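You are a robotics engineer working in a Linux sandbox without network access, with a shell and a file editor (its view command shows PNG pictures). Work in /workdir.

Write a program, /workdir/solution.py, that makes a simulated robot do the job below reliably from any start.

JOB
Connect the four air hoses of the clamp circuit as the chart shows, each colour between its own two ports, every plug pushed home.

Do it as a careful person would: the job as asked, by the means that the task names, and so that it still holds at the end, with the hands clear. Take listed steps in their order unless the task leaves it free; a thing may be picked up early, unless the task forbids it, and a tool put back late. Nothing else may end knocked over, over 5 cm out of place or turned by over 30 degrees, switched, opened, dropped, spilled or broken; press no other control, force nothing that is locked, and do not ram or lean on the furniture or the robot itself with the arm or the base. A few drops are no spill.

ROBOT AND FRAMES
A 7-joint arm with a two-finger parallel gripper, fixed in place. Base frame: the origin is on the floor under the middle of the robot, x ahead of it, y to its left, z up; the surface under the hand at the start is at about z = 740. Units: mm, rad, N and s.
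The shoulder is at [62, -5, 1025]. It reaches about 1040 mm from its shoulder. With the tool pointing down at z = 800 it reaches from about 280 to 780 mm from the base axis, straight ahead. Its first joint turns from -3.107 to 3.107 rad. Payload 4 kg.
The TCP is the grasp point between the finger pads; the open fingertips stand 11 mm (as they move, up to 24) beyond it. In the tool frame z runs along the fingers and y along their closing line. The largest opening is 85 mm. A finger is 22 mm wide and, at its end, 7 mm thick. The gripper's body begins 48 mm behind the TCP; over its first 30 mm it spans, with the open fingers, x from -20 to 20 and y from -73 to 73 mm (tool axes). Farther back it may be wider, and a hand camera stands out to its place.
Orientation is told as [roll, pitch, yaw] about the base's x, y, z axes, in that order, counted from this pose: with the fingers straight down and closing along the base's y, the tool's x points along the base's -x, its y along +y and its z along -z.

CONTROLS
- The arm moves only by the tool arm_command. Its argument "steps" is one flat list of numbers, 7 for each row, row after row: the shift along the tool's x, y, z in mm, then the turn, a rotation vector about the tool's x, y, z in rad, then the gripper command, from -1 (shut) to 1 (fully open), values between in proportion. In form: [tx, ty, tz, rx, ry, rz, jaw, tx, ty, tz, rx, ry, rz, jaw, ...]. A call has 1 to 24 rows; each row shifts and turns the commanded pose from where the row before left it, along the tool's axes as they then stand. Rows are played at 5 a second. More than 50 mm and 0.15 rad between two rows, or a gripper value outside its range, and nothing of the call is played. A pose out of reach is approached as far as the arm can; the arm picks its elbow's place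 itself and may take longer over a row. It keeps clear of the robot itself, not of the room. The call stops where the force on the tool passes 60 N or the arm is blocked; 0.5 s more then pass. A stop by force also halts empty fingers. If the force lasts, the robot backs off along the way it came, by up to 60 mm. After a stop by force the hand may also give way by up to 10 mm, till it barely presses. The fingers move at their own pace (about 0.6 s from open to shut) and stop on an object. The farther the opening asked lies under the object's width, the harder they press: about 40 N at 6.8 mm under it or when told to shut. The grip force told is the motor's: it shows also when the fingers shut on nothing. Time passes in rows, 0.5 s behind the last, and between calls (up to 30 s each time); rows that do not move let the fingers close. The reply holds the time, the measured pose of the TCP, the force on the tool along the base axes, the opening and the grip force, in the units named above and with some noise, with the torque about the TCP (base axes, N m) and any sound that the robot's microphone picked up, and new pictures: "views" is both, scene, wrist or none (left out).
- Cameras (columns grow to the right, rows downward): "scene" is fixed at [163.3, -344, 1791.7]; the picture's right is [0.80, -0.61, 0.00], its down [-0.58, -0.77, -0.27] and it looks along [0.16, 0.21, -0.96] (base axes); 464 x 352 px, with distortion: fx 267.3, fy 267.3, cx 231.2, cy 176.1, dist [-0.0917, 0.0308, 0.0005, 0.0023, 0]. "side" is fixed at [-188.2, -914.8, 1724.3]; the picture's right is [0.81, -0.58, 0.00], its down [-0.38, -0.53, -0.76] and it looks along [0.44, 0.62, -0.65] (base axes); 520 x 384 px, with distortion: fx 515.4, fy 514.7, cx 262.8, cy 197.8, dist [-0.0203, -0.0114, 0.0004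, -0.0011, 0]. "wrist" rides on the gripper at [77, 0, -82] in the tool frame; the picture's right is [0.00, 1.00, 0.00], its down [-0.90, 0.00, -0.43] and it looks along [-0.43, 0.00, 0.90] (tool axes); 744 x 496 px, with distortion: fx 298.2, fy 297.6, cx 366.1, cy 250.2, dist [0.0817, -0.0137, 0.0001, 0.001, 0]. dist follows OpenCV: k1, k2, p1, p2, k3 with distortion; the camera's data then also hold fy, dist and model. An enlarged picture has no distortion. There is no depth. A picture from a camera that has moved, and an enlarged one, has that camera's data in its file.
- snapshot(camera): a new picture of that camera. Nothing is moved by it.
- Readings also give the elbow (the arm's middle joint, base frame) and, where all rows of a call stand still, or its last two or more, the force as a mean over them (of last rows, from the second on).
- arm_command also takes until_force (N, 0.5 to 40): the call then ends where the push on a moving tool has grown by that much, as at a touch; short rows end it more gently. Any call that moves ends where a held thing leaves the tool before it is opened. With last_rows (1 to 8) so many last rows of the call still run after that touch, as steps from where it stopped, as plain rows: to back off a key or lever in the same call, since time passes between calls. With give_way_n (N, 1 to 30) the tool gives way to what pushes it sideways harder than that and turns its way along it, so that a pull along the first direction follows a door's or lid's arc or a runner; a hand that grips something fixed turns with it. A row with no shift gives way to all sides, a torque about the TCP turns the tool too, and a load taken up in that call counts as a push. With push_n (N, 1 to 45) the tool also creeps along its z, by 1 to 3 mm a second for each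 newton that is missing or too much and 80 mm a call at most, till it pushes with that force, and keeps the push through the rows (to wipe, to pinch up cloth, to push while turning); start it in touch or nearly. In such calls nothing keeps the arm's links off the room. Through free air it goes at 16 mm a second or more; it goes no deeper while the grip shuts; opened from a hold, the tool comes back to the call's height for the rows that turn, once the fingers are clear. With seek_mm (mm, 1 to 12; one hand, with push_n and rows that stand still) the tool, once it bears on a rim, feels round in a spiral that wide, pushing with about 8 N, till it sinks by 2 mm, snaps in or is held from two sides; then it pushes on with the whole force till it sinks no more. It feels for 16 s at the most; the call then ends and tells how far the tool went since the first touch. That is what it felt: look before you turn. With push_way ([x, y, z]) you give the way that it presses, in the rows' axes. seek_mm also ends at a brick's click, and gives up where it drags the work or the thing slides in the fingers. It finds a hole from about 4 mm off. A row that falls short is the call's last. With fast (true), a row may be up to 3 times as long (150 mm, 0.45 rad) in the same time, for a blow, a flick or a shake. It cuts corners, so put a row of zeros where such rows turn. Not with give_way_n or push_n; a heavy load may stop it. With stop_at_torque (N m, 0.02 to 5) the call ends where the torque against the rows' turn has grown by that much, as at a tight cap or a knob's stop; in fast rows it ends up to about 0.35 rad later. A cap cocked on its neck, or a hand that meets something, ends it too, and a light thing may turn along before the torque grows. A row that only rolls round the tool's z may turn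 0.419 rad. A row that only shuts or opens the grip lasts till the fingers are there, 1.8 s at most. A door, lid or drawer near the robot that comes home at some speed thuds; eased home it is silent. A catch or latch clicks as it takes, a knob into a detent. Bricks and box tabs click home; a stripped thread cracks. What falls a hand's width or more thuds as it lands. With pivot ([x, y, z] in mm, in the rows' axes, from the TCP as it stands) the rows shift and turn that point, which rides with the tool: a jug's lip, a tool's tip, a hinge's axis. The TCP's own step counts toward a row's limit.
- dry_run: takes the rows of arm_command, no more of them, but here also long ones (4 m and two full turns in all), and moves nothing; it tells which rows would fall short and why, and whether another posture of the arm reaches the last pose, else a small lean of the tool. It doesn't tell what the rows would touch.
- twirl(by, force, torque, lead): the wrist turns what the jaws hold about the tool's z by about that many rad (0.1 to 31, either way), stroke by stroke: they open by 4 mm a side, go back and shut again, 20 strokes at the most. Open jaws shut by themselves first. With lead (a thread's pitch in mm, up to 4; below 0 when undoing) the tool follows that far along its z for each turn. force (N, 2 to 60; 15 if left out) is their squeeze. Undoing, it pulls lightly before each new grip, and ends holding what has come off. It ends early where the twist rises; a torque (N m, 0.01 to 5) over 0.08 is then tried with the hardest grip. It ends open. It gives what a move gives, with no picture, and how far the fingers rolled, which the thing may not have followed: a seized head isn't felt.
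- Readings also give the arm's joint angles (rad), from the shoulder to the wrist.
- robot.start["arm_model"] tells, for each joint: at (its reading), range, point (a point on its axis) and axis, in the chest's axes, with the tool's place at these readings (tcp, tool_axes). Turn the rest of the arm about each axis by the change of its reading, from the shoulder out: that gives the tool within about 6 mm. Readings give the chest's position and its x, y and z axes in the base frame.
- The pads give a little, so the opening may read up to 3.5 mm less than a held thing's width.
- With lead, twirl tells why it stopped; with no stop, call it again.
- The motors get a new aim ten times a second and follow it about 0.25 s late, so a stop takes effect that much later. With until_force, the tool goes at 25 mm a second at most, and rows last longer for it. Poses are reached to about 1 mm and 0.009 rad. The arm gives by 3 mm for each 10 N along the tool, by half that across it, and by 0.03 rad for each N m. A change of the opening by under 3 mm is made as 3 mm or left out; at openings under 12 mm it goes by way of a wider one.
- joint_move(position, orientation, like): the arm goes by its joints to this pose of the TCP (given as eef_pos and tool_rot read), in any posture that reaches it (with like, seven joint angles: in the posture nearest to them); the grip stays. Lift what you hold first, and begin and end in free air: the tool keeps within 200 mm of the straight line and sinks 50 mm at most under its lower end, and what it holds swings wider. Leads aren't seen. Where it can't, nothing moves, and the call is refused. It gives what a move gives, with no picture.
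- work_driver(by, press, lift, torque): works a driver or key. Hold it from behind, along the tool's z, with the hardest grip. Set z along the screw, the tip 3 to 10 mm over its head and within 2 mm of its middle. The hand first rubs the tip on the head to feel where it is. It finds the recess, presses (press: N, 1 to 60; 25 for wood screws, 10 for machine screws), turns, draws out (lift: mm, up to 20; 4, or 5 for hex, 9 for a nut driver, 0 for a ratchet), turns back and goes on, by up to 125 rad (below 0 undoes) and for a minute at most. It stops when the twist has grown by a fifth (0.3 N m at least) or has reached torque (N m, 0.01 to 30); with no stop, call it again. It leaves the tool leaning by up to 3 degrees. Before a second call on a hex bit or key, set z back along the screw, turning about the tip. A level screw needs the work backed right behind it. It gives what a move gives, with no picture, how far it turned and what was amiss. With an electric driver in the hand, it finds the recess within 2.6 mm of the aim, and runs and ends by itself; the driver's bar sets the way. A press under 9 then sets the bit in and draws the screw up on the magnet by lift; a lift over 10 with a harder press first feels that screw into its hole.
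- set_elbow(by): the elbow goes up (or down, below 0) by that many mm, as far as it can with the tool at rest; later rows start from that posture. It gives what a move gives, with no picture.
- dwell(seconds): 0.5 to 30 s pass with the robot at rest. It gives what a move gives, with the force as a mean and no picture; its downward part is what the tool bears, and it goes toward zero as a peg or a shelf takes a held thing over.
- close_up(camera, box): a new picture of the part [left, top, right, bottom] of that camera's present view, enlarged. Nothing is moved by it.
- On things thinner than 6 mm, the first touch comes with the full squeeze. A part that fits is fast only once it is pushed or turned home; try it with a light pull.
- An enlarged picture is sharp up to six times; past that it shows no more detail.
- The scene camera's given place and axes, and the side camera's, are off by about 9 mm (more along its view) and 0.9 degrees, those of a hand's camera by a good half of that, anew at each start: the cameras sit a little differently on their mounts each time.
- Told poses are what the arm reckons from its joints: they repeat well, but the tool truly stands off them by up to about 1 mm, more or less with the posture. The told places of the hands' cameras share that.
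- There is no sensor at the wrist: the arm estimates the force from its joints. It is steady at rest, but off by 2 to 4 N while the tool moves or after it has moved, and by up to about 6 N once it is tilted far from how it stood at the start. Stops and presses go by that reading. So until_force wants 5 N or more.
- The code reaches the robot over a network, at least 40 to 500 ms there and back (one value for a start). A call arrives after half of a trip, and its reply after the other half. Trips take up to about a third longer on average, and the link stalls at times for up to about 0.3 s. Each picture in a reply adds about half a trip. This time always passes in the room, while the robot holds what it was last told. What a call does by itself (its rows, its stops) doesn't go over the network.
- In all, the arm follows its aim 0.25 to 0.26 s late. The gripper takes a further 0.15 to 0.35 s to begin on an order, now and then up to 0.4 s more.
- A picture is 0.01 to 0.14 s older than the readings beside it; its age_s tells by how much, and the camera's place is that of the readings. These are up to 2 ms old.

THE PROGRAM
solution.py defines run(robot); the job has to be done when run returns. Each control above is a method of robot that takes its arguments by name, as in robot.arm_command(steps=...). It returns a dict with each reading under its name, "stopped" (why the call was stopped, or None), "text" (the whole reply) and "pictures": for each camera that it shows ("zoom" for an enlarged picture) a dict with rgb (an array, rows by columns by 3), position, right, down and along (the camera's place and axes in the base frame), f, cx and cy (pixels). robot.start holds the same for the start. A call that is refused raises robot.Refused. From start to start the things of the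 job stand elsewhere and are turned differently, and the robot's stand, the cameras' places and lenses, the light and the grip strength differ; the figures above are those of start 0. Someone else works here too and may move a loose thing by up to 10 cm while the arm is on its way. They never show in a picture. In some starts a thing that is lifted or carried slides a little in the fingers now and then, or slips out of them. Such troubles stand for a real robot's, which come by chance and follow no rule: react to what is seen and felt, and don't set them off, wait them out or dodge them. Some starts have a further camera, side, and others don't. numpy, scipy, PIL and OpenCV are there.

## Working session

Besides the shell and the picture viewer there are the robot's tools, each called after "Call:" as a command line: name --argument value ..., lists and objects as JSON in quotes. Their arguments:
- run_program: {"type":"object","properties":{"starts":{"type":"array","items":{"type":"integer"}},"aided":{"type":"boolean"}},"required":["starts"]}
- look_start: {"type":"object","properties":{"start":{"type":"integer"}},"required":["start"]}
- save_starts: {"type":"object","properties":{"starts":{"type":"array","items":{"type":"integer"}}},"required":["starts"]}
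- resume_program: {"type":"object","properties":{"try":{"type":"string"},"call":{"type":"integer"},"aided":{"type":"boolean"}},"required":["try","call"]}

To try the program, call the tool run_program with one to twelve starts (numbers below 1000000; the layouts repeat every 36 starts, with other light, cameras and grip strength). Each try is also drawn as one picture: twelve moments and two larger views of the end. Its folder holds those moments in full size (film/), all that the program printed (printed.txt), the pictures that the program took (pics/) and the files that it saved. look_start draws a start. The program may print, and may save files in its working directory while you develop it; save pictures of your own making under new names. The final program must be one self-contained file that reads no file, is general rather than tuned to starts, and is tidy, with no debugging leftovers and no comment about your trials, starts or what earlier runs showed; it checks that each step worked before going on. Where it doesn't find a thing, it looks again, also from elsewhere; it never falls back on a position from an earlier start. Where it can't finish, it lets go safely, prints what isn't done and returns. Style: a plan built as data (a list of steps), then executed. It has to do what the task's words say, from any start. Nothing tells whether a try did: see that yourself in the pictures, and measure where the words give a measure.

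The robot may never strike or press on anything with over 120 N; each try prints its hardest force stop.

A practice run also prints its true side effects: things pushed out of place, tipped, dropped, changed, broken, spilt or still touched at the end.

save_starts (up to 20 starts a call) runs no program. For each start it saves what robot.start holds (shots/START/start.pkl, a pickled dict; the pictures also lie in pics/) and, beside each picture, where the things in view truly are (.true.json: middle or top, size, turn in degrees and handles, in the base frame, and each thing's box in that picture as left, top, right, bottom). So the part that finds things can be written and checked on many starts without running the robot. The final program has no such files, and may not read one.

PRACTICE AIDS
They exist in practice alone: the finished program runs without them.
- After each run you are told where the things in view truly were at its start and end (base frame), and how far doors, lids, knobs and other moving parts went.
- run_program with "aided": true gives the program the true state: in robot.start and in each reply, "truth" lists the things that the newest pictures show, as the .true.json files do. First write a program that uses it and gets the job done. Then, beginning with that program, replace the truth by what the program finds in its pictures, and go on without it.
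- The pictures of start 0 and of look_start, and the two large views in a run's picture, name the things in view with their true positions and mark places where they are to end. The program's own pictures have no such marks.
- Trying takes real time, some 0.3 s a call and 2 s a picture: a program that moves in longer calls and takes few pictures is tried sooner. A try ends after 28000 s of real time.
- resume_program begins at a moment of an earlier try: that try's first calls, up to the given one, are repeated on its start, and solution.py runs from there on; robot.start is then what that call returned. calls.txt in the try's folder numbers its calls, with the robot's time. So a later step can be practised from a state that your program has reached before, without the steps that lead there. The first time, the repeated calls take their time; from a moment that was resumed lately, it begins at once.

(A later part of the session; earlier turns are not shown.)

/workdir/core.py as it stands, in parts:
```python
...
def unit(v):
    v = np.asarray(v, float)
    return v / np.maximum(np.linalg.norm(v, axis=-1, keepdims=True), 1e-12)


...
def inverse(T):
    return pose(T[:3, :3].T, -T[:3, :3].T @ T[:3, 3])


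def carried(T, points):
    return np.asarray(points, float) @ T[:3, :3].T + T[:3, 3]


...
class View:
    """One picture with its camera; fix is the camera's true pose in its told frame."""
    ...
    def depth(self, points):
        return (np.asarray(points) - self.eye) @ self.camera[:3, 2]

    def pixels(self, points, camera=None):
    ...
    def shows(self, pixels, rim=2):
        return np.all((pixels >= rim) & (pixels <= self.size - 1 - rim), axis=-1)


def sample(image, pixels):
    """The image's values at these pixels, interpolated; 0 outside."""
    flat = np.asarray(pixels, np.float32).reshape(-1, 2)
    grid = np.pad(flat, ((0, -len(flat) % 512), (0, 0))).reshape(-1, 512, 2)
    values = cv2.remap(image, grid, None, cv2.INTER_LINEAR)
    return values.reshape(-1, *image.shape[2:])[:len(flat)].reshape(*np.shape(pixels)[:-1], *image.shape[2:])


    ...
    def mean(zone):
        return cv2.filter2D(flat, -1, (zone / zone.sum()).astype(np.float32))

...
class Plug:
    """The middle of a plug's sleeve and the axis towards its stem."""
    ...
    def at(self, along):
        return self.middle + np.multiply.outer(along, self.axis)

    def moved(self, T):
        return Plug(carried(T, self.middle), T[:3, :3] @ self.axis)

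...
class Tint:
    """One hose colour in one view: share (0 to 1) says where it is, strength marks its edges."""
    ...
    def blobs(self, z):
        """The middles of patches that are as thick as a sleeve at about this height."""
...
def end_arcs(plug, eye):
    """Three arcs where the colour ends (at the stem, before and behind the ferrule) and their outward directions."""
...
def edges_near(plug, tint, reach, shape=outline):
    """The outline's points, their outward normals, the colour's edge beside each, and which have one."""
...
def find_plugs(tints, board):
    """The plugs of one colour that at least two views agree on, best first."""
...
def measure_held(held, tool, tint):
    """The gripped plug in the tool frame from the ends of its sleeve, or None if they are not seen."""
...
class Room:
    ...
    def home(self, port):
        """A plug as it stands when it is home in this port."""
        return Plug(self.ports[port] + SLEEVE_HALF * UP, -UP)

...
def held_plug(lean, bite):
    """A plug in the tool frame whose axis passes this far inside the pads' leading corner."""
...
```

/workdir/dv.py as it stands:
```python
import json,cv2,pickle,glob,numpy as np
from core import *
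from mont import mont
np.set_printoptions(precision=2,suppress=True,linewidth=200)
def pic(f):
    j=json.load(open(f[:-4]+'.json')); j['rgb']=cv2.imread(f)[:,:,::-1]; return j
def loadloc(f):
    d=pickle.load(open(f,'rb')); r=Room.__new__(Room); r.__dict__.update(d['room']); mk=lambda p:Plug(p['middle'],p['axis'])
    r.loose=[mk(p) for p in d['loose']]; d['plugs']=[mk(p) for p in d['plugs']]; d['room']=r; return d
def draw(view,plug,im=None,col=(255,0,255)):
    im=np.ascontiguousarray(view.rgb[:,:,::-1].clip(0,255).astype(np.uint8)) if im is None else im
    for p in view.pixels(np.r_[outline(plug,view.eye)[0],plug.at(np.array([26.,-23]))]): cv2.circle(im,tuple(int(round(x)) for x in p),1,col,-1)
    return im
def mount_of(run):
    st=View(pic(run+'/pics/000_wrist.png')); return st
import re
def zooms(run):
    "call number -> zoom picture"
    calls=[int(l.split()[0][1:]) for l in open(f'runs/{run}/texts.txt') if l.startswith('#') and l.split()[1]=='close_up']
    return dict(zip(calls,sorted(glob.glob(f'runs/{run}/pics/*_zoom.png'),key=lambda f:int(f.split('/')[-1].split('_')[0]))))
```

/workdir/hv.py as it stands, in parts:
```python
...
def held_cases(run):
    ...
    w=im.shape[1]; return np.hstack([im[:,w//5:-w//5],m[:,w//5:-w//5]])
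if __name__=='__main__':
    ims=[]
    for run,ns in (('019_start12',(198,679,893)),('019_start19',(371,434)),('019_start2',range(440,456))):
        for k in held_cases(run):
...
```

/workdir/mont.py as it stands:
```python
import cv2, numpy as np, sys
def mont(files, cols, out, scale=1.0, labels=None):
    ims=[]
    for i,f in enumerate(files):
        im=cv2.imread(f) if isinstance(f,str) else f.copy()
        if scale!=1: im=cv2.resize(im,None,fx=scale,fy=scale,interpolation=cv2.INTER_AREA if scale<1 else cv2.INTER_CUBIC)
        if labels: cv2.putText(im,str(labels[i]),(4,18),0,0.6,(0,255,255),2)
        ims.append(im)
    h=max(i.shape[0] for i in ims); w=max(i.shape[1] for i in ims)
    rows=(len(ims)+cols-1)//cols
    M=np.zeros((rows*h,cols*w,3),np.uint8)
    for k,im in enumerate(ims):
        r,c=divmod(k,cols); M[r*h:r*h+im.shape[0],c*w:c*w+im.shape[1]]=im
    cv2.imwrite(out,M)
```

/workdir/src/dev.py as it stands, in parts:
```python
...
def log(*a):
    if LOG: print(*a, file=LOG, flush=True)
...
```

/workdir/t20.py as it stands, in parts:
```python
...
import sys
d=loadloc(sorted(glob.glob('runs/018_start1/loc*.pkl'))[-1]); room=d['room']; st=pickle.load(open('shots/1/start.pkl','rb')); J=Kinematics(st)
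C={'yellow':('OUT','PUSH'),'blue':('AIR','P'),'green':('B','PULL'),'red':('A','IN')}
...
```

View /workdir/v/a.png

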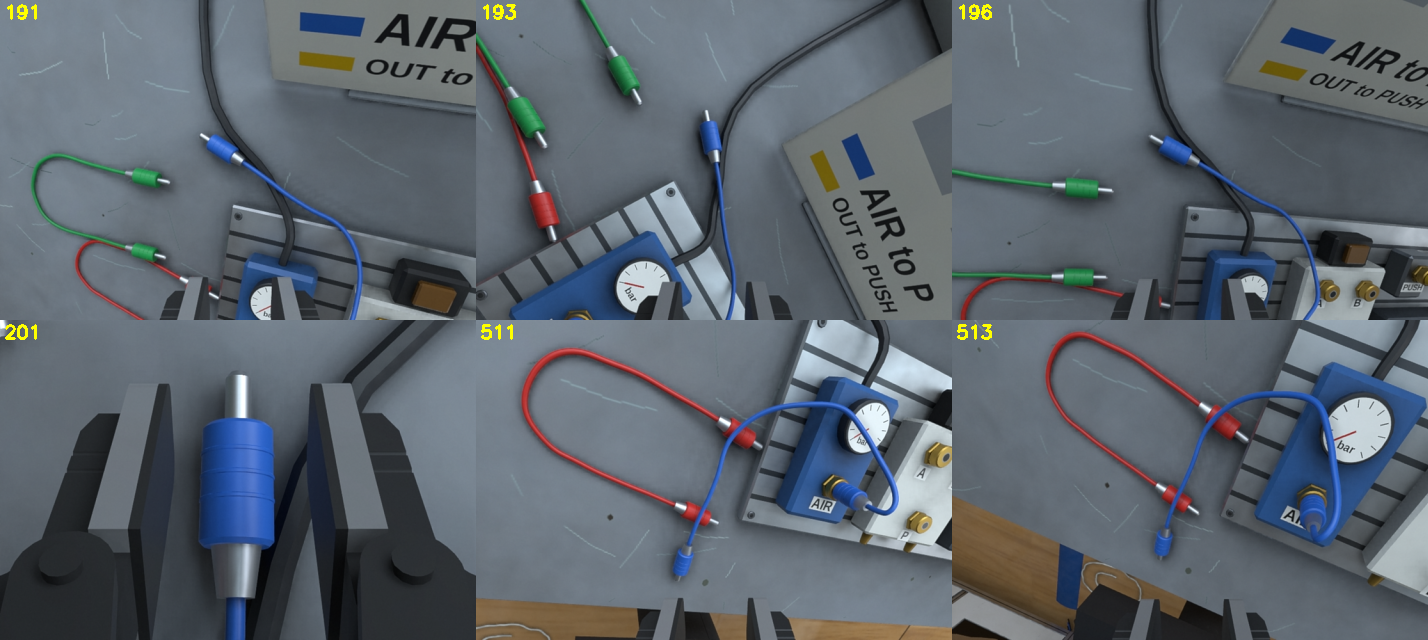

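```bash
cd /workdir && python3 - <<'E'
from dv import *
def rect(v,board,z):
    x,y=np.meshgrid(np.arange(60,420,0.75),np.arange(280,60,-0.75))
    im=sample(v.rgb,v.pixels(carried(board,np.stack([x,y,0*x+z],-1))))[:,:,::-1].clip(0,255).astype(np.uint8).copy()
    for X in range(100,420,50): cv2.line(im,(int((X-60)/.75),0),(int((X-60)/.75),300),(0,255,255),1); cv2.putText(im,str(X),(int((X-60)/.75)+2,12),0,.4,(0,255,255))
    for Y in range(100,280,50): cv2.line(im,(0,int((280-Y)/.75)),(500,int((280-Y)/.75)),(0,255,255),1); cv2.putText(im,str(Y),(2,int((280-Y)/.75)-2),0,.4,(0,255,255))
    return im
z=zooms('019_start19'); d=loadloc(sorted(glob.glob('runs/019_start19/loc*.pkl'))[0])
ims=[rect(View(pic(z[k]),d['fix']),d['room'].board,5) for k in (191,193,196)]
for k in (191,193,196): print(carried(inverse(d['room'].board),View(pic(z[k]),d['fix']).eye))
for r in ('019_start0','019_start12','018_start1'):
    d=loadloc(sorted(glob.glob(f'runs/{r}/loc*.pkl'))[0]); z=zooms(r)
    P=carried(d['room'].board,[[100,125,5],[200,190,5],[300,210,5]])
    vs=[View(pic(f),d['fix']) for f in sorted(glob.glob(f'runs/{r}/pics/*_wrist.png'))[1:]+list(z.values())]
    v=max(vs,key=lambda v:v.shows(v.pixels(P)).sum()*(v.depth(P).min()>200))
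    ims.append(rect(v,d['room'].board,5))
mont(ims,3,'v/a.png')
E
```

```text
[216.66 102.93 292.5 ]
[ 68.8  160.44 289.44]
[192.64 263.06 293.75]
```

View /workdir/v/a.png

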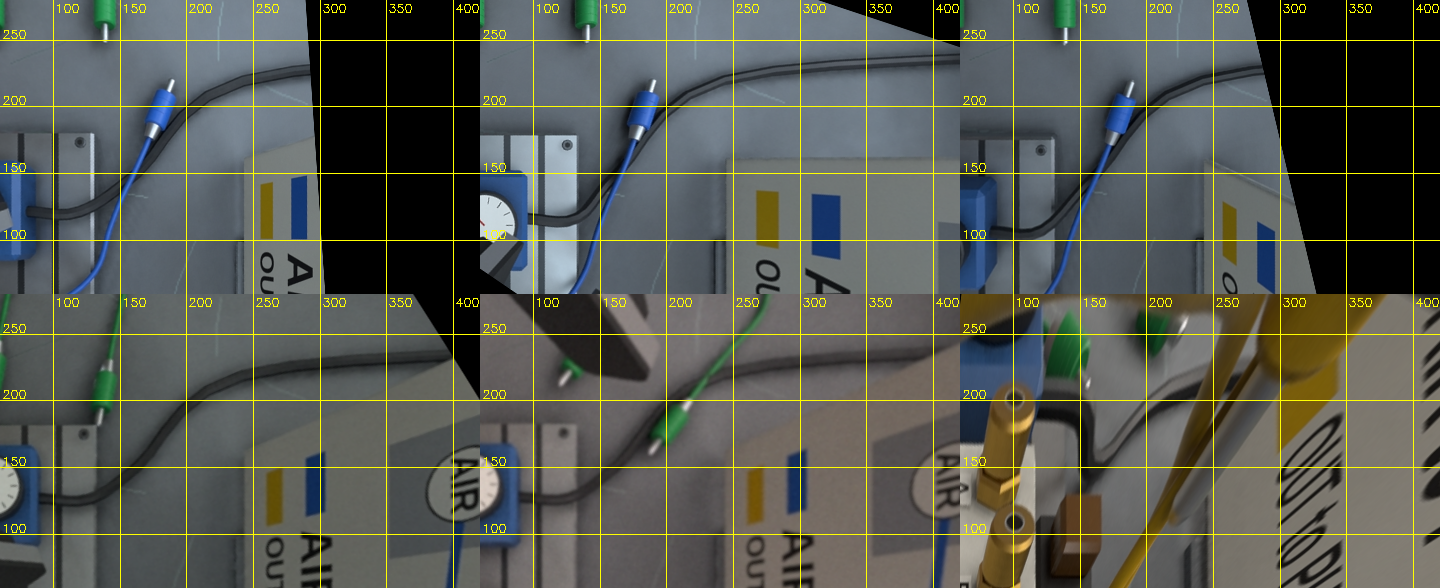

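```bash
cd /workdir && python3 - <<'E'
from dv import *
import core
z=zooms('019_start19'); d=loadloc(sorted(glob.glob('runs/019_start19/loc*.pkl'))[0]); b=d['room'].board
ims=[]
for ks in ((513,515,517),(521,523,525)):
    T=[Tint(View(pic(z[k]),d['fix']),'red',b) for k in ks]
    print([t.blobs(b[2,3]+10) for t in T])
    f=core.fit_sleeve
    def g(*a):
        r=f(*a); print(carried(inverse(b),r[0].middle),r[0].axis,r[1]); return r
    core.fit_sleeve=g
    print(find_plugs(T,b)); core.fit_sleeve=f
    if not ims: ims=[np.vstack([t.view.rgb[:,:,::-1].astype(np.uint8),(np.repeat(t.share[...,None],3,2)*255).astype(np.uint8)]) for t in T]
mont(ims,3,'v/a.png',0.64)
E
```

```text
[array([[429.66, 165.46],
       [339.17, 271.81],
       [361.52, 285.85]]), array([[425.48, 168.03],
       [334.91, 279.99],
       [358.77, 293.74]]), array([[430.02, 163.95],
       [341.59, 281.41]])]
[-48.65 233.57   8.09] [ 0.19 -0.12  0.97] 0.4565217391304348
[-53.04 215.42  -1.64] [ 0.04 -0.1   0.99] 0.46739130434782605
[ 26.77 201.46   0.68] [ 0.04 -0.26  0.96] 0.44565217391304346
[ -6.   199.63 103.8 ] [0.46 0.61 0.64] 0.20652173913043478
[ 27.09 201.73   8.56] [0.04 0.1  0.99] 0.42391304347826086
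[-52.04 231.57  -0.53] [ 0.28 -0.19  0.94] 0.40217391304347827
[]
[array([[483.71, 226.77],
       [381.03, 315.59],
       [401.33, 330.79]]), array([[476.35, 218.69],
       [379.68, 321.65],
       [402.3 , 336.4 ]]), array([[475.21, 214.29],
       [383.05, 314.56]])]
[-54.82 212.83  -2.82] [0.18 0.04 0.98] 0.3586956521739131
[-49.73 232.42   5.05] [ 0.26 -0.02  0.96] 0.43478260869565216
[ 27.09 201.35   6.94] [-0.03  0.19  0.98] 0.43478260869565216
[ 27.11 201.34   6.98] [-0.03  0.2   0.98] 0.44565217391304346
[-49.69 232.29   4.73] [ 0.21 -0.02  0.98] 0.44565217391304346
[ -3.84 209.46 103.86] [0.23 0.97 0.05] 0.1956521739130435
[]
```

View /workdir/v/a.png

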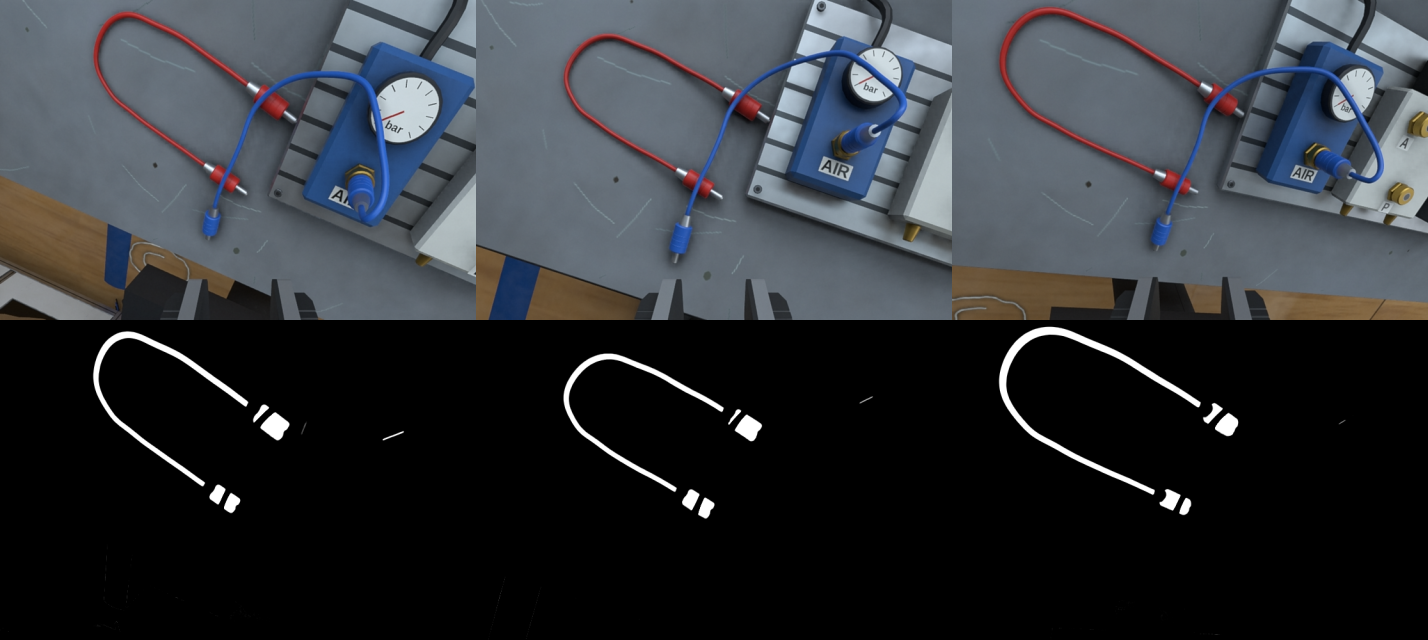

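```bash
cd /workdir && cat > t22.py <<'E'
from hv import *
import importlib.util,types
old=types.ModuleType('old'); exec(''.join(open(f'src_v2/{f}.py').read() for f in ('a_base','b_board','c_plugs','d_room','e_arm','f_plan')),old.__dict__)
D=[]
for run in ['018_start1','018_start6','018_start14','018_start18','019_start0','019_start2','019_start12','019_start19']:
    f=old.measure_held if run<'019' else measure_held
    for k in held_cases(run):
        t=Tint(k['view'],k['c'],k['board'])
        est=[(h,f(h,k['tool'],t)) for h in (held_plug(k['lean'],7),held_plug(k['lean'],10))]
        est=[e for e in est if e[1]]
        if not est: continue
        h,m=min(est,key=lambda e:np.linalg.norm(e[1].middle-e[0].middle-k['dd']))
        a=np.radians(k['ln']); p=Plug(h.middle+k['dd'],[np.sin(a),0,np.cos(a)])
        k['true']=carried(inverse(k['tool']),p.moved(k['tool']).at(1.5)-k['err']); k['h']=(h.middle,h.axis); k['run']=run
        k['view'].rgb=k['view'].rgb.astype(np.uint8)
        D.append(k)
pickle.dump(D,open('held.pkl','wb')); print(len(D))
E
python3 t22.py; ls -la held.pkl
```

```text
185
-rw-r--r-- 1 agent agent 206664812 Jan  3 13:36 held.pkl
```

```bash
cd /workdir && cat > t23.py <<'E'
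from hv import *
import sys
D=pickle.load(open('held.pkl','rb'))
def measure(held,tool,tint,spread=np.array([3.0,1.0,0.04]),sig=0.15,drop=7):
    view=tint.view; inward=np.cross([0,1,0],held.axis)
    def slid(x): return Plug(held.middle+x[0]*held.axis+x[1]*inward,held.axis+x[2]*inward)
    _,normals,edges,found,_=edges_near(held.moved(tool),tint,7,end_arcs)
    found=found.reshape(3,-1); 
    def offs(x):
        p=end_arcs(slid(x).moved(tool),view.eye)[0]
        o=(np.sum((view.pixels(p)-edges)*normals,axis=1)*view.depth(p)/view.f[0]).reshape(3,-1)
        return np.array([np.median(a[ok]) if ok.any() else 0 for a,ok in zip(o,found)])
    ok=found.sum(1)>=4
    # clutter beside the front edge
    scale=view.f[0]/view.depth(held.moved(tool).middle)
    if ok[0]:
        e=np.median(edges[:9][found[0]],axis=0); n=normals[4]; s=np.array([-n[1],n[0]])
        g=e+scale*(np.array([-11,-10,10,11])[:,None,None]*s+np.linspace(-6,1,8)[None,:,None]*n)
        cl=sample(tint.share,g).max(axis=1).reshape(2,2).min(axis=1).max()
    else: cl=0
    if cl>0.5: ok[0]=False
    best=(np.inf,None,None)
    for use in ((1,1,1),(0,1,1),(1,1,0),(1,0,1)):
        use=np.array(use,bool)
        if (use&~ok).any(): continue
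        def misses(x):
            z=x/spread; z[2]=np.sign(z[2])*np.sqrt(3*np.log1p(z[2]**2/3))
            return np.r_[offs(x)[use]/sig,z]
        fit=least_squares(misses,np.zeros(3),x_scale=spread)
        best=min(best,(2*fit.cost+drop*(3-use.sum()),fit.x,use),key=lambda b:b[0])
    if best[1] is None or best[0]>25: return None,(best[0],cl,None,None)
    return slid(best[1]),(best[0],cl,best[2].astype(int),offs(best[1]))
if __name__=='__main__':
  np.set_printoptions(precision=1)
  last=None; R=[]
  for k in D:
    h=Plug(*k['h']); k['view'].rgb=k['view'].rgb.astype(np.float32); t=Tint(k['view'],k['c'],k['board']); p,info=measure(h,k['tool'],t)
    inward=np.cross([0,1,0],h.axis)
    first=last!=(k['run'],k['c'],k['lean'],*h.middle); last=(k['run'],k['c'],k['lean'],*h.middle)
    q=p or h
    w=q.moved(k['tool']); e=q.at(1.5)-k['true']; tr=k['true']-h.at(1.5); tilt=np.degrees(np.arccos(-w.axis[2]))
    R.append((e@h.axis,e@inward,tilt-k['tilt']))
    if (first and k['tilt']>2) or abs(e@inward)>1.8 or abs(tilt-k['tilt'])>4 or p is None:
        print(k['run'][4:],k['n'],k['c'][0],k['lean'],'F' if first else ' ','true al %.1f in %.1f tilt %d'%(tr@h.axis,tr@inward,k['tilt']),'| err %.1f %.1f pitch %.1f tilt %.1f'%(e@h.axis,e@inward,np.degrees(np.arcsin(q.axis@inward)),tilt),'cost %.0f cl %.1f'%info[:2],*info[2:])
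  print(np.mean(R,0),np.std(R,0))
E
time python3 t23.py
```

```text
start1 106 y 45 F true al 2.8 in 1.1 tilt 7 | err -2.8 -1.1 pitch 0.0 tilt 0.4 cost inf cl 1.0 None None
start1 108 y 45   true al 3.3 in 1.9 tilt 7 | err -3.3 -1.9 pitch 0.0 tilt 0.1 cost inf cl 1.0 None None
start1 325 b 55 F true al -1.3 in 1.4 tilt 5 | err 0.9 -0.7 pitch -0.5 tilt 0.5 cost 8 cl 0.0 [1 1 0] [-0.1 -0.1  0. ]
start1 386 g 45 F true al -0.2 in -0.5 tilt 3 | err -0.9 -0.2 pitch -14.0 tilt 14.1 cost 15 cl 0.0 [1 1 0] [0. 0. 0.]
start1 598 r 45 F true al 0.8 in -0.5 tilt 4 | err -0.3 -0.1 pitch -0.7 tilt 0.9 cost 8 cl 0.0 [1 1 0] [0.1 0.1 0. ]
start6 49 y 45 F true al 1.0 in -0.5 tilt 5 | err -0.4 0.3 pitch 1.6 tilt 1.7 cost 2 cl 0.0 [1 1 1] [-0.  -0.1 -0.1]
start6 173 b 35 F true al 1.0 in -0.7 tilt 7 | err -0.9 0.9 pitch 4.1 tilt 4.2 cost 3 cl 0.0 [1 1 1] [-0.  -0.1 -0.1]
start6 175 b 35   true al 0.2 in -0.6 tilt 5 | err -0.3 1.1 pitch 2.9 tilt 0.6 cost 3 cl 0.0 [1 1 1] [-0.1 -0.1 -0.1]
start6 218 b 55 F true al 0.3 in -1.0 tilt 19 | err 0.5 1.4 pitch 18.6 tilt 18.7 cost 17 cl 0.9 [0 1 1] [ 0.4 -0.  -0. ]
start6 220 b 55   true al 0.5 in -1.9 tilt 18 | err 0.3 2.3 pitch 18.6 tilt 18.3 cost 17 cl 0.9 [0 1 1] [ 0.4 -0.  -0. ]
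start6 226 b 55   true al 0.6 in -1.6 tilt 18 | err 0.2 2.0 pitch 18.7 tilt 18.4 cost 17 cl 0.8 [0 1 1] [ 0.4 -0.  -0. ]
start14 221 b 35 F true al -0.2 in 2.0 tilt 3 | err -0.3 -0.8 pitch 2.5 tilt 2.7 cost 10 cl 0.0 [1 1 0] [-0.1 -0.1  0. ]
start18 295 g 35 F true al 0.3 in -0.7 tilt 6 | err -0.4 0.8 pitch 1.5 tilt 1.2 cost 1 cl 0.0 [1 1 1] [-0.  -0.1 -0.1]
start18 297 g 35   true al 0.5 in -0.3 tilt 5 | err -0.7 -0.2 pitch 0.8 tilt 0.7 cost 1 cl 0.0 [1 1 1] [ 0.  -0.1 -0.1]
start18 395 r 35 F true al 0.8 in -1.1 tilt 5 | err -0.4 0.8 pitch 2.9 tilt 2.9 cost 4 cl 0.0 [1 1 1] [-0.  -0.2 -0.1]
start0 253 g 35   true al -1.7 in -1.2 tilt 1 | err -2.9 0.4 pitch -14.8 tilt 14.0 cost 18 cl 0.0 [1 0 1] [ 0.   0.8 -0. ]
start2 103 y 35 F true al 1.2 in 0.9 tilt 12 | err -1.3 -0.8 pitch 6.6 tilt 6.3 cost 5 cl 0.0 [1 1 1] [-0.  -0.1 -0.1]
start2 122 y 35   true al 1.2 in 0.7 tilt 2 | err -1.4 -1.2 pitch 4.2 tilt 6.4 cost 12 cl 1.0 [0 1 1] [-3.5 -0.2 -0.2]
start2 125 y 35   true al 1.0 in 1.1 tilt 10 | err -1.2 -1.1 pitch 5.9 tilt 16.1 cost 5 cl 0.1 [1 1 1] [-0.  -0.1 -0.1]
start2 146 y 35   true al 0.5 in 0.6 tilt 11 | err -0.8 -0.4 pitch 6.5 tilt 16.9 cost 5 cl 0.0 [1 1 1] [-0.  -0.1 -0.1]
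start2 469 r 45   true al -3.8 in -2.3 tilt 3 | err -0.3 2.2 pitch 0.9 tilt 3.0 cost 9 cl 0.0 [0 1 1] [-3. -0. -0.]
start2 502 r 45   true al -3.5 in -2.4 tilt 9 | err -1.0 2.2 pitch 1.7 tilt 10.2 cost 10 cl 1.0 [0 1 1] [-6.  -0.1 -0.1]
start2 522 r 45   true al -3.8 in -2.3 tilt 2 | err -0.7 2.0 pitch 2.3 tilt 3.8 cost 11 cl 0.0 [0 1 1] [-4.9 -0.1 -0.1]
start2 536 r 45   true al -4.2 in -2.1 tilt 1 | err -0.2 1.9 pitch 2.5 tilt 1.9 cost 11 cl 0.0 [0 1 1] [-6.3 -0.1 -0.1]
start2 569 r 45   true al -4.0 in -2.4 tilt 3 | err -0.4 2.2 pitch 2.8 tilt 5.0 cost 11 cl 0.0 [0 1 1] [-4.7 -0.1 -0.1]
start2 608 r 45 F true al 1.7 in -1.8 tilt 3 | err -0.5 0.8 pitch -0.2 tilt 0.2 cost 2 cl 0.0 [1 1 1] [0.1 0.1 0. ]
start12 95 y 45   true al 0.1 in 0.8 tilt 6 | err -1.0 0.1 pitch -1.3 tilt 1.5 cost 3 cl 0.0 [1 1 1] [-0.   0.1  0.2]
start12 97 y 45   true al 1.8 in 0.2 tilt 0 | err -0.4 -0.1 pitch -1.0 tilt 4.2 cost 1 cl 0.0 [1 1 1] [0.  0.1 0.1]
start12 198 b 55 F true al 1.9 in -3.5 tilt 1 | err -0.0 3.4 pitch 0.8 tilt 1.0 cost 8 cl 1.0 [0 1 1] [-1.2 -0.  -0. ]
start12 200 b 55   true al 2.3 in -3.6 tilt 5 | err -0.4 3.5 pitch 0.8 tilt 4.3 cost 8 cl 1.0 [0 1 1] [-1.1 -0.  -0. ]
start12 211 b 55   true al 2.5 in -4.7 tilt 5 | err -0.7 4.6 pitch 0.3 tilt 3.7 cost 7 cl 1.0 [0 1 1] [-0.7 -0.  -0. ]
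start12 222 b 55   true al 0.8 in -5.2 tilt 7 | err 0.0 5.3 pitch -1.0 tilt 3.7 cost 7 cl 1.0 [0 1 1] [-1.5  0.   0. ]
start12 233 b 55   true al -0.8 in -5.1 tilt 13 | err 0.7 5.4 pitch -3.8 tilt 6.5 cost 10 cl 1.0 [0 1 1] [-1.9  0.1  0.1]
start12 250 b 55   true al -0.9 in -5.9 tilt 11 | err 0.7 6.2 pitch -4.2 tilt 4.2 cost 10 cl 1.0 [0 1 1] [-0.8  0.1  0.1]
start12 253 b 55   true al -0.2 in -4.8 tilt 8 | err -0.0 5.0 pitch -4.6 tilt 1.7 cost 10 cl 1.0 [0 1 1] [-1.1  0.1  0.1]
start12 264 b 55   true al -1.6 in -5.3 tilt 15 | err 0.8 5.6 pitch -4.9 tilt 2.4 cost 11 cl 1.0 [0 1 1] [-1.7  0.1  0.1]
start12 279 b 55   true al -1.6 in -5.9 tilt 16 | err 0.8 6.2 pitch -4.6 tilt 3.1 cost 11 cl 1.0 [0 1 1] [-1.2  0.1  0.1]
start12 282 b 55   true al -1.8 in -5.2 tilt 15 | err 1.0 5.4 pitch -4.8 tilt 2.8 cost 11 cl 1.0 [0 1 1] [-1.3  0.1  0.1]
start12 297 b 55   true al -1.6 in -5.4 tilt 15 | err 0.8 5.6 pitch -4.7 tilt 2.3 cost 10 cl 1.0 [0 1 1] [-1.   0.1  0.1]
start12 298 b 55   true al -1.7 in -5.3 tilt 15 | err 0.9 5.5 pitch -4.6 tilt 2.3 cost 11 cl 1.0 [0 1 1] [-1.   0.1  0.1]
start12 641 r 35 F true al -0.7 in -1.5 tilt 5 | err -1.2 1.7 pitch 1.9 tilt 1.3 cost 2 cl 0.0 [1 1 1] [-0.  -0.1 -0. ]
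start12 679 r 35   true al -0.1 in 0.5 tilt 6 | err 0.2 -0.3 pitch -0.7 tilt 0.9 cost 7 cl 1.0 [0 1 1] [-3.4  0.1  0.1]
start12 681 r 35   true al 0.3 in 1.0 tilt 20 | err -0.1 -0.9 pitch -0.1 tilt 14.1 cost 7 cl 1.0 [0 1 1] [-3.1  0.   0. ]
start12 697 r 35   true al -0.2 in 1.1 tilt 20 | err 0.4 -1.0 pitch -0.6 tilt 15.4 cost 7 cl 0.0 [0 1 1] [-5.8  0.   0. ]
start12 700 r 35   true al -0.4 in 0.2 tilt 28 | err 0.6 -0.1 pitch -0.5 tilt 23.0 cost 7 cl 0.0 [0 1 1] [-3.4  0.   0. ]
start12 719 r 35   true al 0.1 in 0.9 tilt 20 | err 0.1 -0.7 pitch -0.1 tilt 14.6 cost 7 cl 0.0 [0 1 1] [-4.3  0.   0. ]
start12 720 r 35   true al -0.0 in 1.0 tilt 20 | err 0.2 -0.9 pitch -0.2 tilt 14.7 cost 7 cl 0.0 [0 1 1] [-4.2  0.   0. ]
start12 891 r 35   true al 0.8 in -0.6 tilt 12 | err 1.9 0.2 pitch 2.4 tilt 2.5 cost 11 cl 1.0 [0 1 1] [ 2.1 -0.1 -0.1]
start12 916 r 35   true al 0.6 in -0.1 tilt 4 | err 1.9 -0.1 pitch 0.5 tilt 8.6 cost 8 cl 1.0 [0 1 1] [ 2.1 -0.  -0.1]
start12 927 r 35   true al 1.3 in -0.9 tilt 4 | err 1.2 0.7 pitch 0.4 tilt 8.6 cost 8 cl 1.0 [0 1 1] [ 2.1 -0.1 -0.1]
start19 444 g 55   true al -0.0 in 0.2 tilt 6 | err -0.0 0.1 pitch -3.3 tilt 1.1 cost 9 cl 1.0 [0 1 1] [0.5 0.1 0.1]
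start19 452 g 55   true al -0.2 in -0.2 tilt 7 | err 0.2 0.4 pitch -3.2 tilt 2.1 cost 9 cl 1.0 [0 1 1] [0.4 0.1 0.1]
start19 460 g 55   true al -0.4 in 0.8 tilt 8 | err 0.3 -0.6 pitch -3.2 tilt 2.8 cost 9 cl 1.0 [0 1 1] [0.4 0.1 0.1]
start19 477 g 55   true al -0.2 in 0.7 tilt 5 | err 0.0 -0.4 pitch -3.3 tilt 0.7 cost 9 cl 1.0 [0 1 1] [1.1 0.1 0.1]
start19 640 r 45 F true al -1.2 in 0.9 tilt 8 | err 0.4 -0.4 pitch -1.8 tilt 1.6 cost 3 cl 0.0 [1 1 1] [0.  0.1 0.1]
start19 642 r 45   true al -1.9 in 1.6 tilt 1 | err 1.1 -1.3 pitch -1.6 tilt 5.4 cost 3 cl 0.0 [1 1 1] [0.  0.2 0.1]
[-0.3  0.5 -0.9] [0.7 1.5 3.4]
real	0m9.889s
user	0m9.368s
sys	0m0.808s
```

```bash
cd /workdir && cat > t24.py <<'E'
from hv import *
D=pickle.load(open('held.pkl','rb'))
def soft(z,k=2.): return np.sign(z)*np.sqrt(k*np.log1p(z*z/k))
def measure(held,tool,tint,spread=np.array([3.0,1.0,0.1]),sig=0.15,drop=9,clut=True):
    view=tint.view; inward=np.cross([0,1,0],held.axis)
    def slid(x): return Plug(held.middle+x[0]*held.axis+x[1]*inward,held.axis+x[2]*inward)
    _,normals,edges,found,_=edges_near(held.moved(tool),tint,7,end_arcs)
    found=found.reshape(3,-1)
    ok=found.sum(1)>=4
    scale=view.f[0]/view.depth(held.moved(tool).middle)
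    if ok[0] and clut:
        e=np.median(edges[:9][found[0]],axis=0); n=normals[4]; s=np.array([-n[1],n[0]])
        g=e+scale*(np.array([-10,-9,9,10])[:,None,None]*s+np.linspace(-3,0,4)[None,:,None]*n)
        if sample(tint.share,g).max(axis=1).reshape(2,2).min(axis=1).max()>.5: ok[0]=False
    best=(np.inf,None,None)
    for use in ((1,1,1),(0,1,1),(1,1,0)):
        use=np.array(use,bool)
        if (use&~ok).any(): continue
        m=(found&use[:,None]).ravel()
        def misses(x):
            p=end_arcs(slid(x).moved(tool),view.eye)[0]
            o=(np.sum((view.pixels(p)-edges)*normals,axis=1)*view.depth(p)/view.f[0])
            return np.r_[soft(o[m]/sig),x/spread]
        p=end_arcs(held.moved(tool),view.eye)[0]
        o=(np.sum((view.pixels(p)-edges)*normals,axis=1)*view.depth(p)/view.f[0])
        fit=least_squares(misses,np.array([np.median(o[9:18][found[1]]),0,0]),x_scale=spread)
        c=np.sum(fit.fun[-3:]**2)+3*np.median(fit.fun[:-3]**2)*use.sum()
        best=min(best,(c+drop*(3-use.sum()),fit.x,use),key=lambda b:b[0])
    if best[1] is None or best[0]>30: return None,(best[0],None)
    return slid(best[1]),(best[0],best[2].astype(int))
for k in D:
    k['view'].rgb=k['view'].rgb.astype(np.float32); k['t']=Tint(k['view'],k['c'],k['board'])
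def ev(f,show=False):
    R=[]; last=None
    for k in D:
        if k['run']=='019_start12' and 190<k['n']<300: k['h']=(held_plug(55,7).middle,k['h'][1])
        h=Plug(*k['h']); inward=np.cross([0,1,0],h.axis)
        p,info=f(h,k['tool'],k['t']); q=p or h
        e=q.at(1.5)-k['true']; w=q.moved(k['tool']); tilt=np.degrees(np.arccos(-w.axis[2]))
        R.append((e@h.axis,e@inward,tilt-k['tilt']))
        if show and (abs(e@inward)>1.8 or abs(tilt-k['tilt'])>4 or p is None): print(k['run'][4:],k['n'],k['c'][0],k['lean'],'tilt',k['tilt'],'| err %.1f %.1f pitch %.1f tilt %.1f'%(e@h.axis,e@inward,np.degrees(np.arcsin(q.axis@inward)),tilt),np.round(info[0]),info[1])
    R=np.abs(R); print(np.median(R,0),np.percentile(R,80,axis=0),np.percentile(R,95,axis=0),R.max(0))
if __name__=='__main__':
    ev(lambda h,T,t:(None,(0,0)))
    ev(lambda h,T,t:(measure_held(h,T,t),(0,0)))
    for sp in ([3,1,.1],[3,.7,.1],[3,1,.06]):
        for sig in (.1,.2): print(sp,sig,end=' '); ev(lambda h,T,t:measure(h,T,t,np.array(sp,float),sig))
    ev(measure,True)
E
time python3 t24.py
```

```text
[0.75 0.88 0.89] [1.61 1.65 4.77] [ 3.82  4.5  11.97] [ 5.37  5.92 18.8 ]
[0.43 0.74 1.16] [0.91 5.11 3.7 ] [ 1.87 17.8  15.64] [ 2.76 30.38 56.79]
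[3, 1, 0.1] 0.1 [0.36 0.63 1.1 ] [0.69 1.44 2.42] [1.26 4.53 6.39] [ 3.33  5.71 10.19]
[3, 1, 0.1] 0.2 [0.39 0.64 1.03] [0.72 1.4  2.49] [1.38 4.56 6.42] [ 3.33  5.88 10.64]
[3, 0.7, 0.1] 0.1 [0.4  0.67 1.19] [0.71 1.49 3.11] [1.27 4.43 6.6 ] [ 3.33  5.73 10.21]
[3, 0.7, 0.1] 0.2 [0.41 0.63 0.95] [0.73 1.36 2.67] [1.37 4.48 6.53] [ 3.33  5.82 10.59]
[3, 1, 0.06] 0.1 [0.37 0.62 1.16] [0.7  1.43 2.59] [1.36 4.5  6.81] [ 3.33  6.01 18.8 ]
[3, 1, 0.06] 0.2 [0.41 0.58 0.93] [0.75 1.44 3.09] [1.31 4.52 6.81] [ 3.33  6.14 18.8 ]
start1 106 y 45 tilt 7 | err -2.8 -1.1 pitch 0.0 tilt 0.4 inf None
start1 108 y 45 tilt 7 | err -3.3 -1.9 pitch 0.0 tilt 0.1 inf None
start1 386 g 45 tilt 3 | err 0.4 -2.5 pitch -1.0 tilt 1.1 24.0 [1 1 0]
start6 220 b 55 tilt 18 | err 0.2 2.1 pitch 18.8 tilt 18.4 21.0 [0 1 1]
start6 520 r 35 tilt 2 | err -0.1 2.9 pitch 7.1 tilt 7.3 11.0 [0 1 1]
start14 447 r 35 tilt 1 | err 0.2 0.1 pitch 5.1 tilt 5.1 3.0 [1 1 1]
start18 244 b 35 tilt 1 | err -0.2 -1.9 pitch 2.7 tilt 2.7 4.0 [1 1 1]
start2 255 b 35 tilt 2 | err -0.4 -2.0 pitch 2.3 tilt 0.7 3.0 [1 1 1]
start2 469 r 45 tilt 3 | err -0.1 4.1 pitch 3.2 tilt 5.3 5.0 [1 1 1]
start2 489 r 45 tilt 1 | err -0.5 3.0 pitch 4.2 tilt 3.3 5.0 [1 1 1]
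start2 502 r 45 tilt 9 | err -0.9 2.4 pitch 3.0 tilt 8.9 12.0 [0 1 1]
start2 519 r 45 tilt 2 | err -0.3 2.4 pitch 4.5 tilt 3.4 4.0 [1 1 1]
start2 522 r 45 tilt 2 | err -0.7 2.1 pitch 4.1 tilt 2.0 3.0 [1 1 1]
start2 566 r 45 tilt 1 | err -0.5 2.8 pitch 5.4 tilt 2.3 4.0 [1 1 1]
start12 198 b 55 tilt 1 | err 0.0 3.5 pitch 1.4 tilt 1.7 10.0 [0 1 1]
start12 200 b 55 tilt 5 | err -0.4 3.6 pitch 1.4 tilt 3.7 10.0 [0 1 1]
start12 211 b 55 tilt 5 | err -0.7 4.7 pitch 0.5 tilt 3.5 9.0 [0 1 1]
start12 222 b 55 tilt 7 | err -0.0 5.2 pitch -1.9 tilt 4.5 9.0 [0 1 1]
start12 233 b 55 tilt 13 | err 0.5 5.0 pitch -6.1 tilt 8.7 10.0 [0 1 1]
start12 250 b 55 tilt 11 | err 0.6 5.8 pitch -6.2 tilt 6.2 10.0 [0 1 1]
start12 253 b 55 tilt 8 | err -0.1 4.7 pitch -6.4 tilt 3.5 11.0 [0 1 1]
start12 264 b 55 tilt 15 | err 0.6 5.2 pitch -7.3 tilt 4.8 11.0 [0 1 1]
start12 279 b 55 tilt 16 | err 0.6 5.8 pitch -7.1 tilt 5.6 11.0 [0 1 1]
start12 282 b 55 tilt 15 | err 0.8 5.1 pitch -7.3 tilt 5.3 11.0 [0 1 1]
start12 297 b 55 tilt 15 | err 0.6 5.2 pitch -7.1 tilt 4.7 11.0 [0 1 1]
start12 298 b 55 tilt 15 | err 0.7 5.2 pitch -7.2 tilt 4.8 11.0 [0 1 1]
start12 681 r 35 tilt 20 | err -0.2 -1.0 pitch -1.6 tilt 15.6 10.0 [0 1 1]
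start12 700 r 35 tilt 28 | err 0.5 0.2 pitch -0.7 tilt 23.2 6.0 [1 1 1]
start12 720 r 35 tilt 20 | err 0.0 0.0 pitch -0.0 tilt 14.5 9.0 [1 1 1]
start12 891 r 35 tilt 12 | err 2.1 0.3 pitch 3.8 tilt 4.0 12.0 [0 1 1]
start12 893 r 35 tilt 5 | err 2.3 0.2 pitch 2.9 tilt 10.7 11.0 [0 1 1]
start12 904 r 35 tilt 5 | err 2.3 -0.1 pitch 2.5 tilt 10.3 11.0 [0 1 1]
start12 916 r 35 tilt 4 | err 2.0 -0.2 pitch 1.9 tilt 10.0 10.0 [0 1 1]
start12 927 r 35 tilt 4 | err 1.4 0.6 pitch 2.3 tilt 10.6 10.0 [0 1 1]
start19 444 g 55 tilt 6 | err -0.1 0.1 pitch -4.6 tilt 0.2 10.0 [0 1 1]
start19 452 g 55 tilt 7 | err 0.1 0.4 pitch -4.7 tilt 0.6 10.0 [0 1 1]
start19 460 g 55 tilt 8 | err 0.3 -0.6 pitch -4.4 tilt 1.5 10.0 [0 1 1]
start19 477 g 55 tilt 5 | err -0.1 -0.4 pitch -4.8 tilt 0.7 10.0 [0 1 1]
[0.38 0.66 1.09] [0.7  1.36 2.45] [1.24 4.56 6.45] [ 3.33  5.83 10.44]
real	0m35.275s
user	0m34.387s
sys	0m1.455s
```

```bash
cd /workdir && cat > t25.py <<'E'
from dv import *
C={'yellow':('OUT','PUSH'),'blue':('AIR','P'),'green':('B','PULL'),'red':('A','IN')}
def cases(runs):
    for run in runs:
        z=zooms(run); d=loadloc(sorted(glob.glob(f'runs/{run}/loc*.pkl'))[0]); L=open(f'runs/{run}/log.txt').read().split('\n')
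        for i,l in enumerate(L):
            if (' inspect ' in l and 'False' not in l):
                n=int(l.split()[0][1:]); c=l.split()[3] if 'TROUBLE' not in l else [c for c in C if l.split()[-1] in C[c]][0]
                ks=[k for k in z if k<=n][-3:]
                yield run,n,c,d['room'],[Tint(View(pic(z[k]),d['fix']),c,d['room'].board) for k in ks]
def cover(home,t):
    side=unit(np.cross(home.axis,t.view.eye-home.middle)); front=np.cross(side,home.axis)
    g=home.at(np.linspace(-10,6,9))[:,None]+np.linspace(-5,5,7)[:,None]*side+5*front
    return sample(t.share,t.view.pixels(g)).mean()
if __name__=='__main__':
  for run,n,c,room,tints in cases(['019_start0','019_start2','019_start12','019_start19']):
    print(run[4:],n,c[0],*[np.array([cover(room.home(p),t) for t in tints]) for p in C[c]], 'other', max(np.sort([cover(room.home(p),t) for t in tints])[1:].mean() for p in room.ports if p not in C[c]).round(2))
E
python3 t25.py
```

```text
start0 102 y [1.   0.77 1.  ] [1.   0.56 1.  ] other 0.0
start0 228 b [1.   0.99 1.  ] [1.   0.88 1.  ] other 0.0
start0 322 g [0.6  0.67 1.  ] [1.   0.73 1.  ] other 0.05
start0 429 r [1. 1. 1.] [0.52 1.   1.  ] other 0.0
start0 435 y [1.   0.75 1.  ] [0.48 0.55 1.  ] other 0.01
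start0 442 b [1.   0.99 1.  ] [1.   0.91 1.  ] other 0.0
start0 449 g [0.59 0.63 1.  ] [1.   0.83 1.  ] other 0.02
start0 458 r [1.   0.99 1.  ] [0.5 1.  1. ] other 0.0
start2 171 y [1.   0.71 1.  ] [0.99 0.44 0.98] other 0.0
start2 276 b [1.   0.97 0.99] [1.   0.88 1.  ] other 0.0
start2 384 g [1.   0.82 1.  ] [1.   0.96 1.  ] other 0.05
start2 630 r [1.   0.97 1.  ] [1. 1. 1.] other 0.14
start2 637 y [1.   0.73 1.  ] [1.   0.26 0.97] other 0.0
start2 643 b [0.99 0.96 1.  ] [0.54 0.86 1.  ] other 0.0
start2 649 g [1.   0.71 1.  ] [1.   0.96 1.  ] other 0.09
start2 656 r [1.   0.97 1.  ] [1. 1. 1.] other 0.15
start12 138 y [1.   0.78 1.  ] [1.   0.74 1.  ] other 0.03
start12 310 b [1. 1. 1.] [0.21 0.   0.  ] other 0.0
start12 436 b [1. 1. 1.] [1.  0.8 1. ] other 0.16
start12 618 g [1.   0.73 1.  ] [1.   0.87 1.  ] other 0.0
start12 730 r [0.   0.   0.08] [1.   1.   0.53] other 0.02
start12 953 r [1. 1. 1.] [1.   1.   0.88] other 0.23
start12 959 y [1.   0.73 1.  ] [1.   0.62 0.99] other 0.28
start12 967 b [1. 1. 1.] [0.47 0.76 1.  ] other 0.15
start12 973 g [1.   0.69 1.  ] [1.   0.14 1.  ] other 0.11
start12 979 r [1. 1. 1.] [1.   1.   0.84] other 0.26
start19 101 y [1.   0.65 1.  ] [1.   0.43 0.98] other 0.0
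start19 505 g [0.85 0.93 1.  ] [1. 1. 1.] other 0.07
start19 664 r [0.78 1.   1.  ] [0.79 0.76 1.  ] other 0.27
start19 671 y [1.   0.65 1.  ] [1.   0.71 0.98] other 0.01
start19 736 b [1.   0.92 0.99] [0.47 0.79 1.  ] other 0.0
start19 744 g [0.64 0.91 1.  ] [1.   0.97 1.  ] other 0.06
start19 751 r [0.8  0.99 1.  ] [0.78 0.81 1.  ] other 0.27
```

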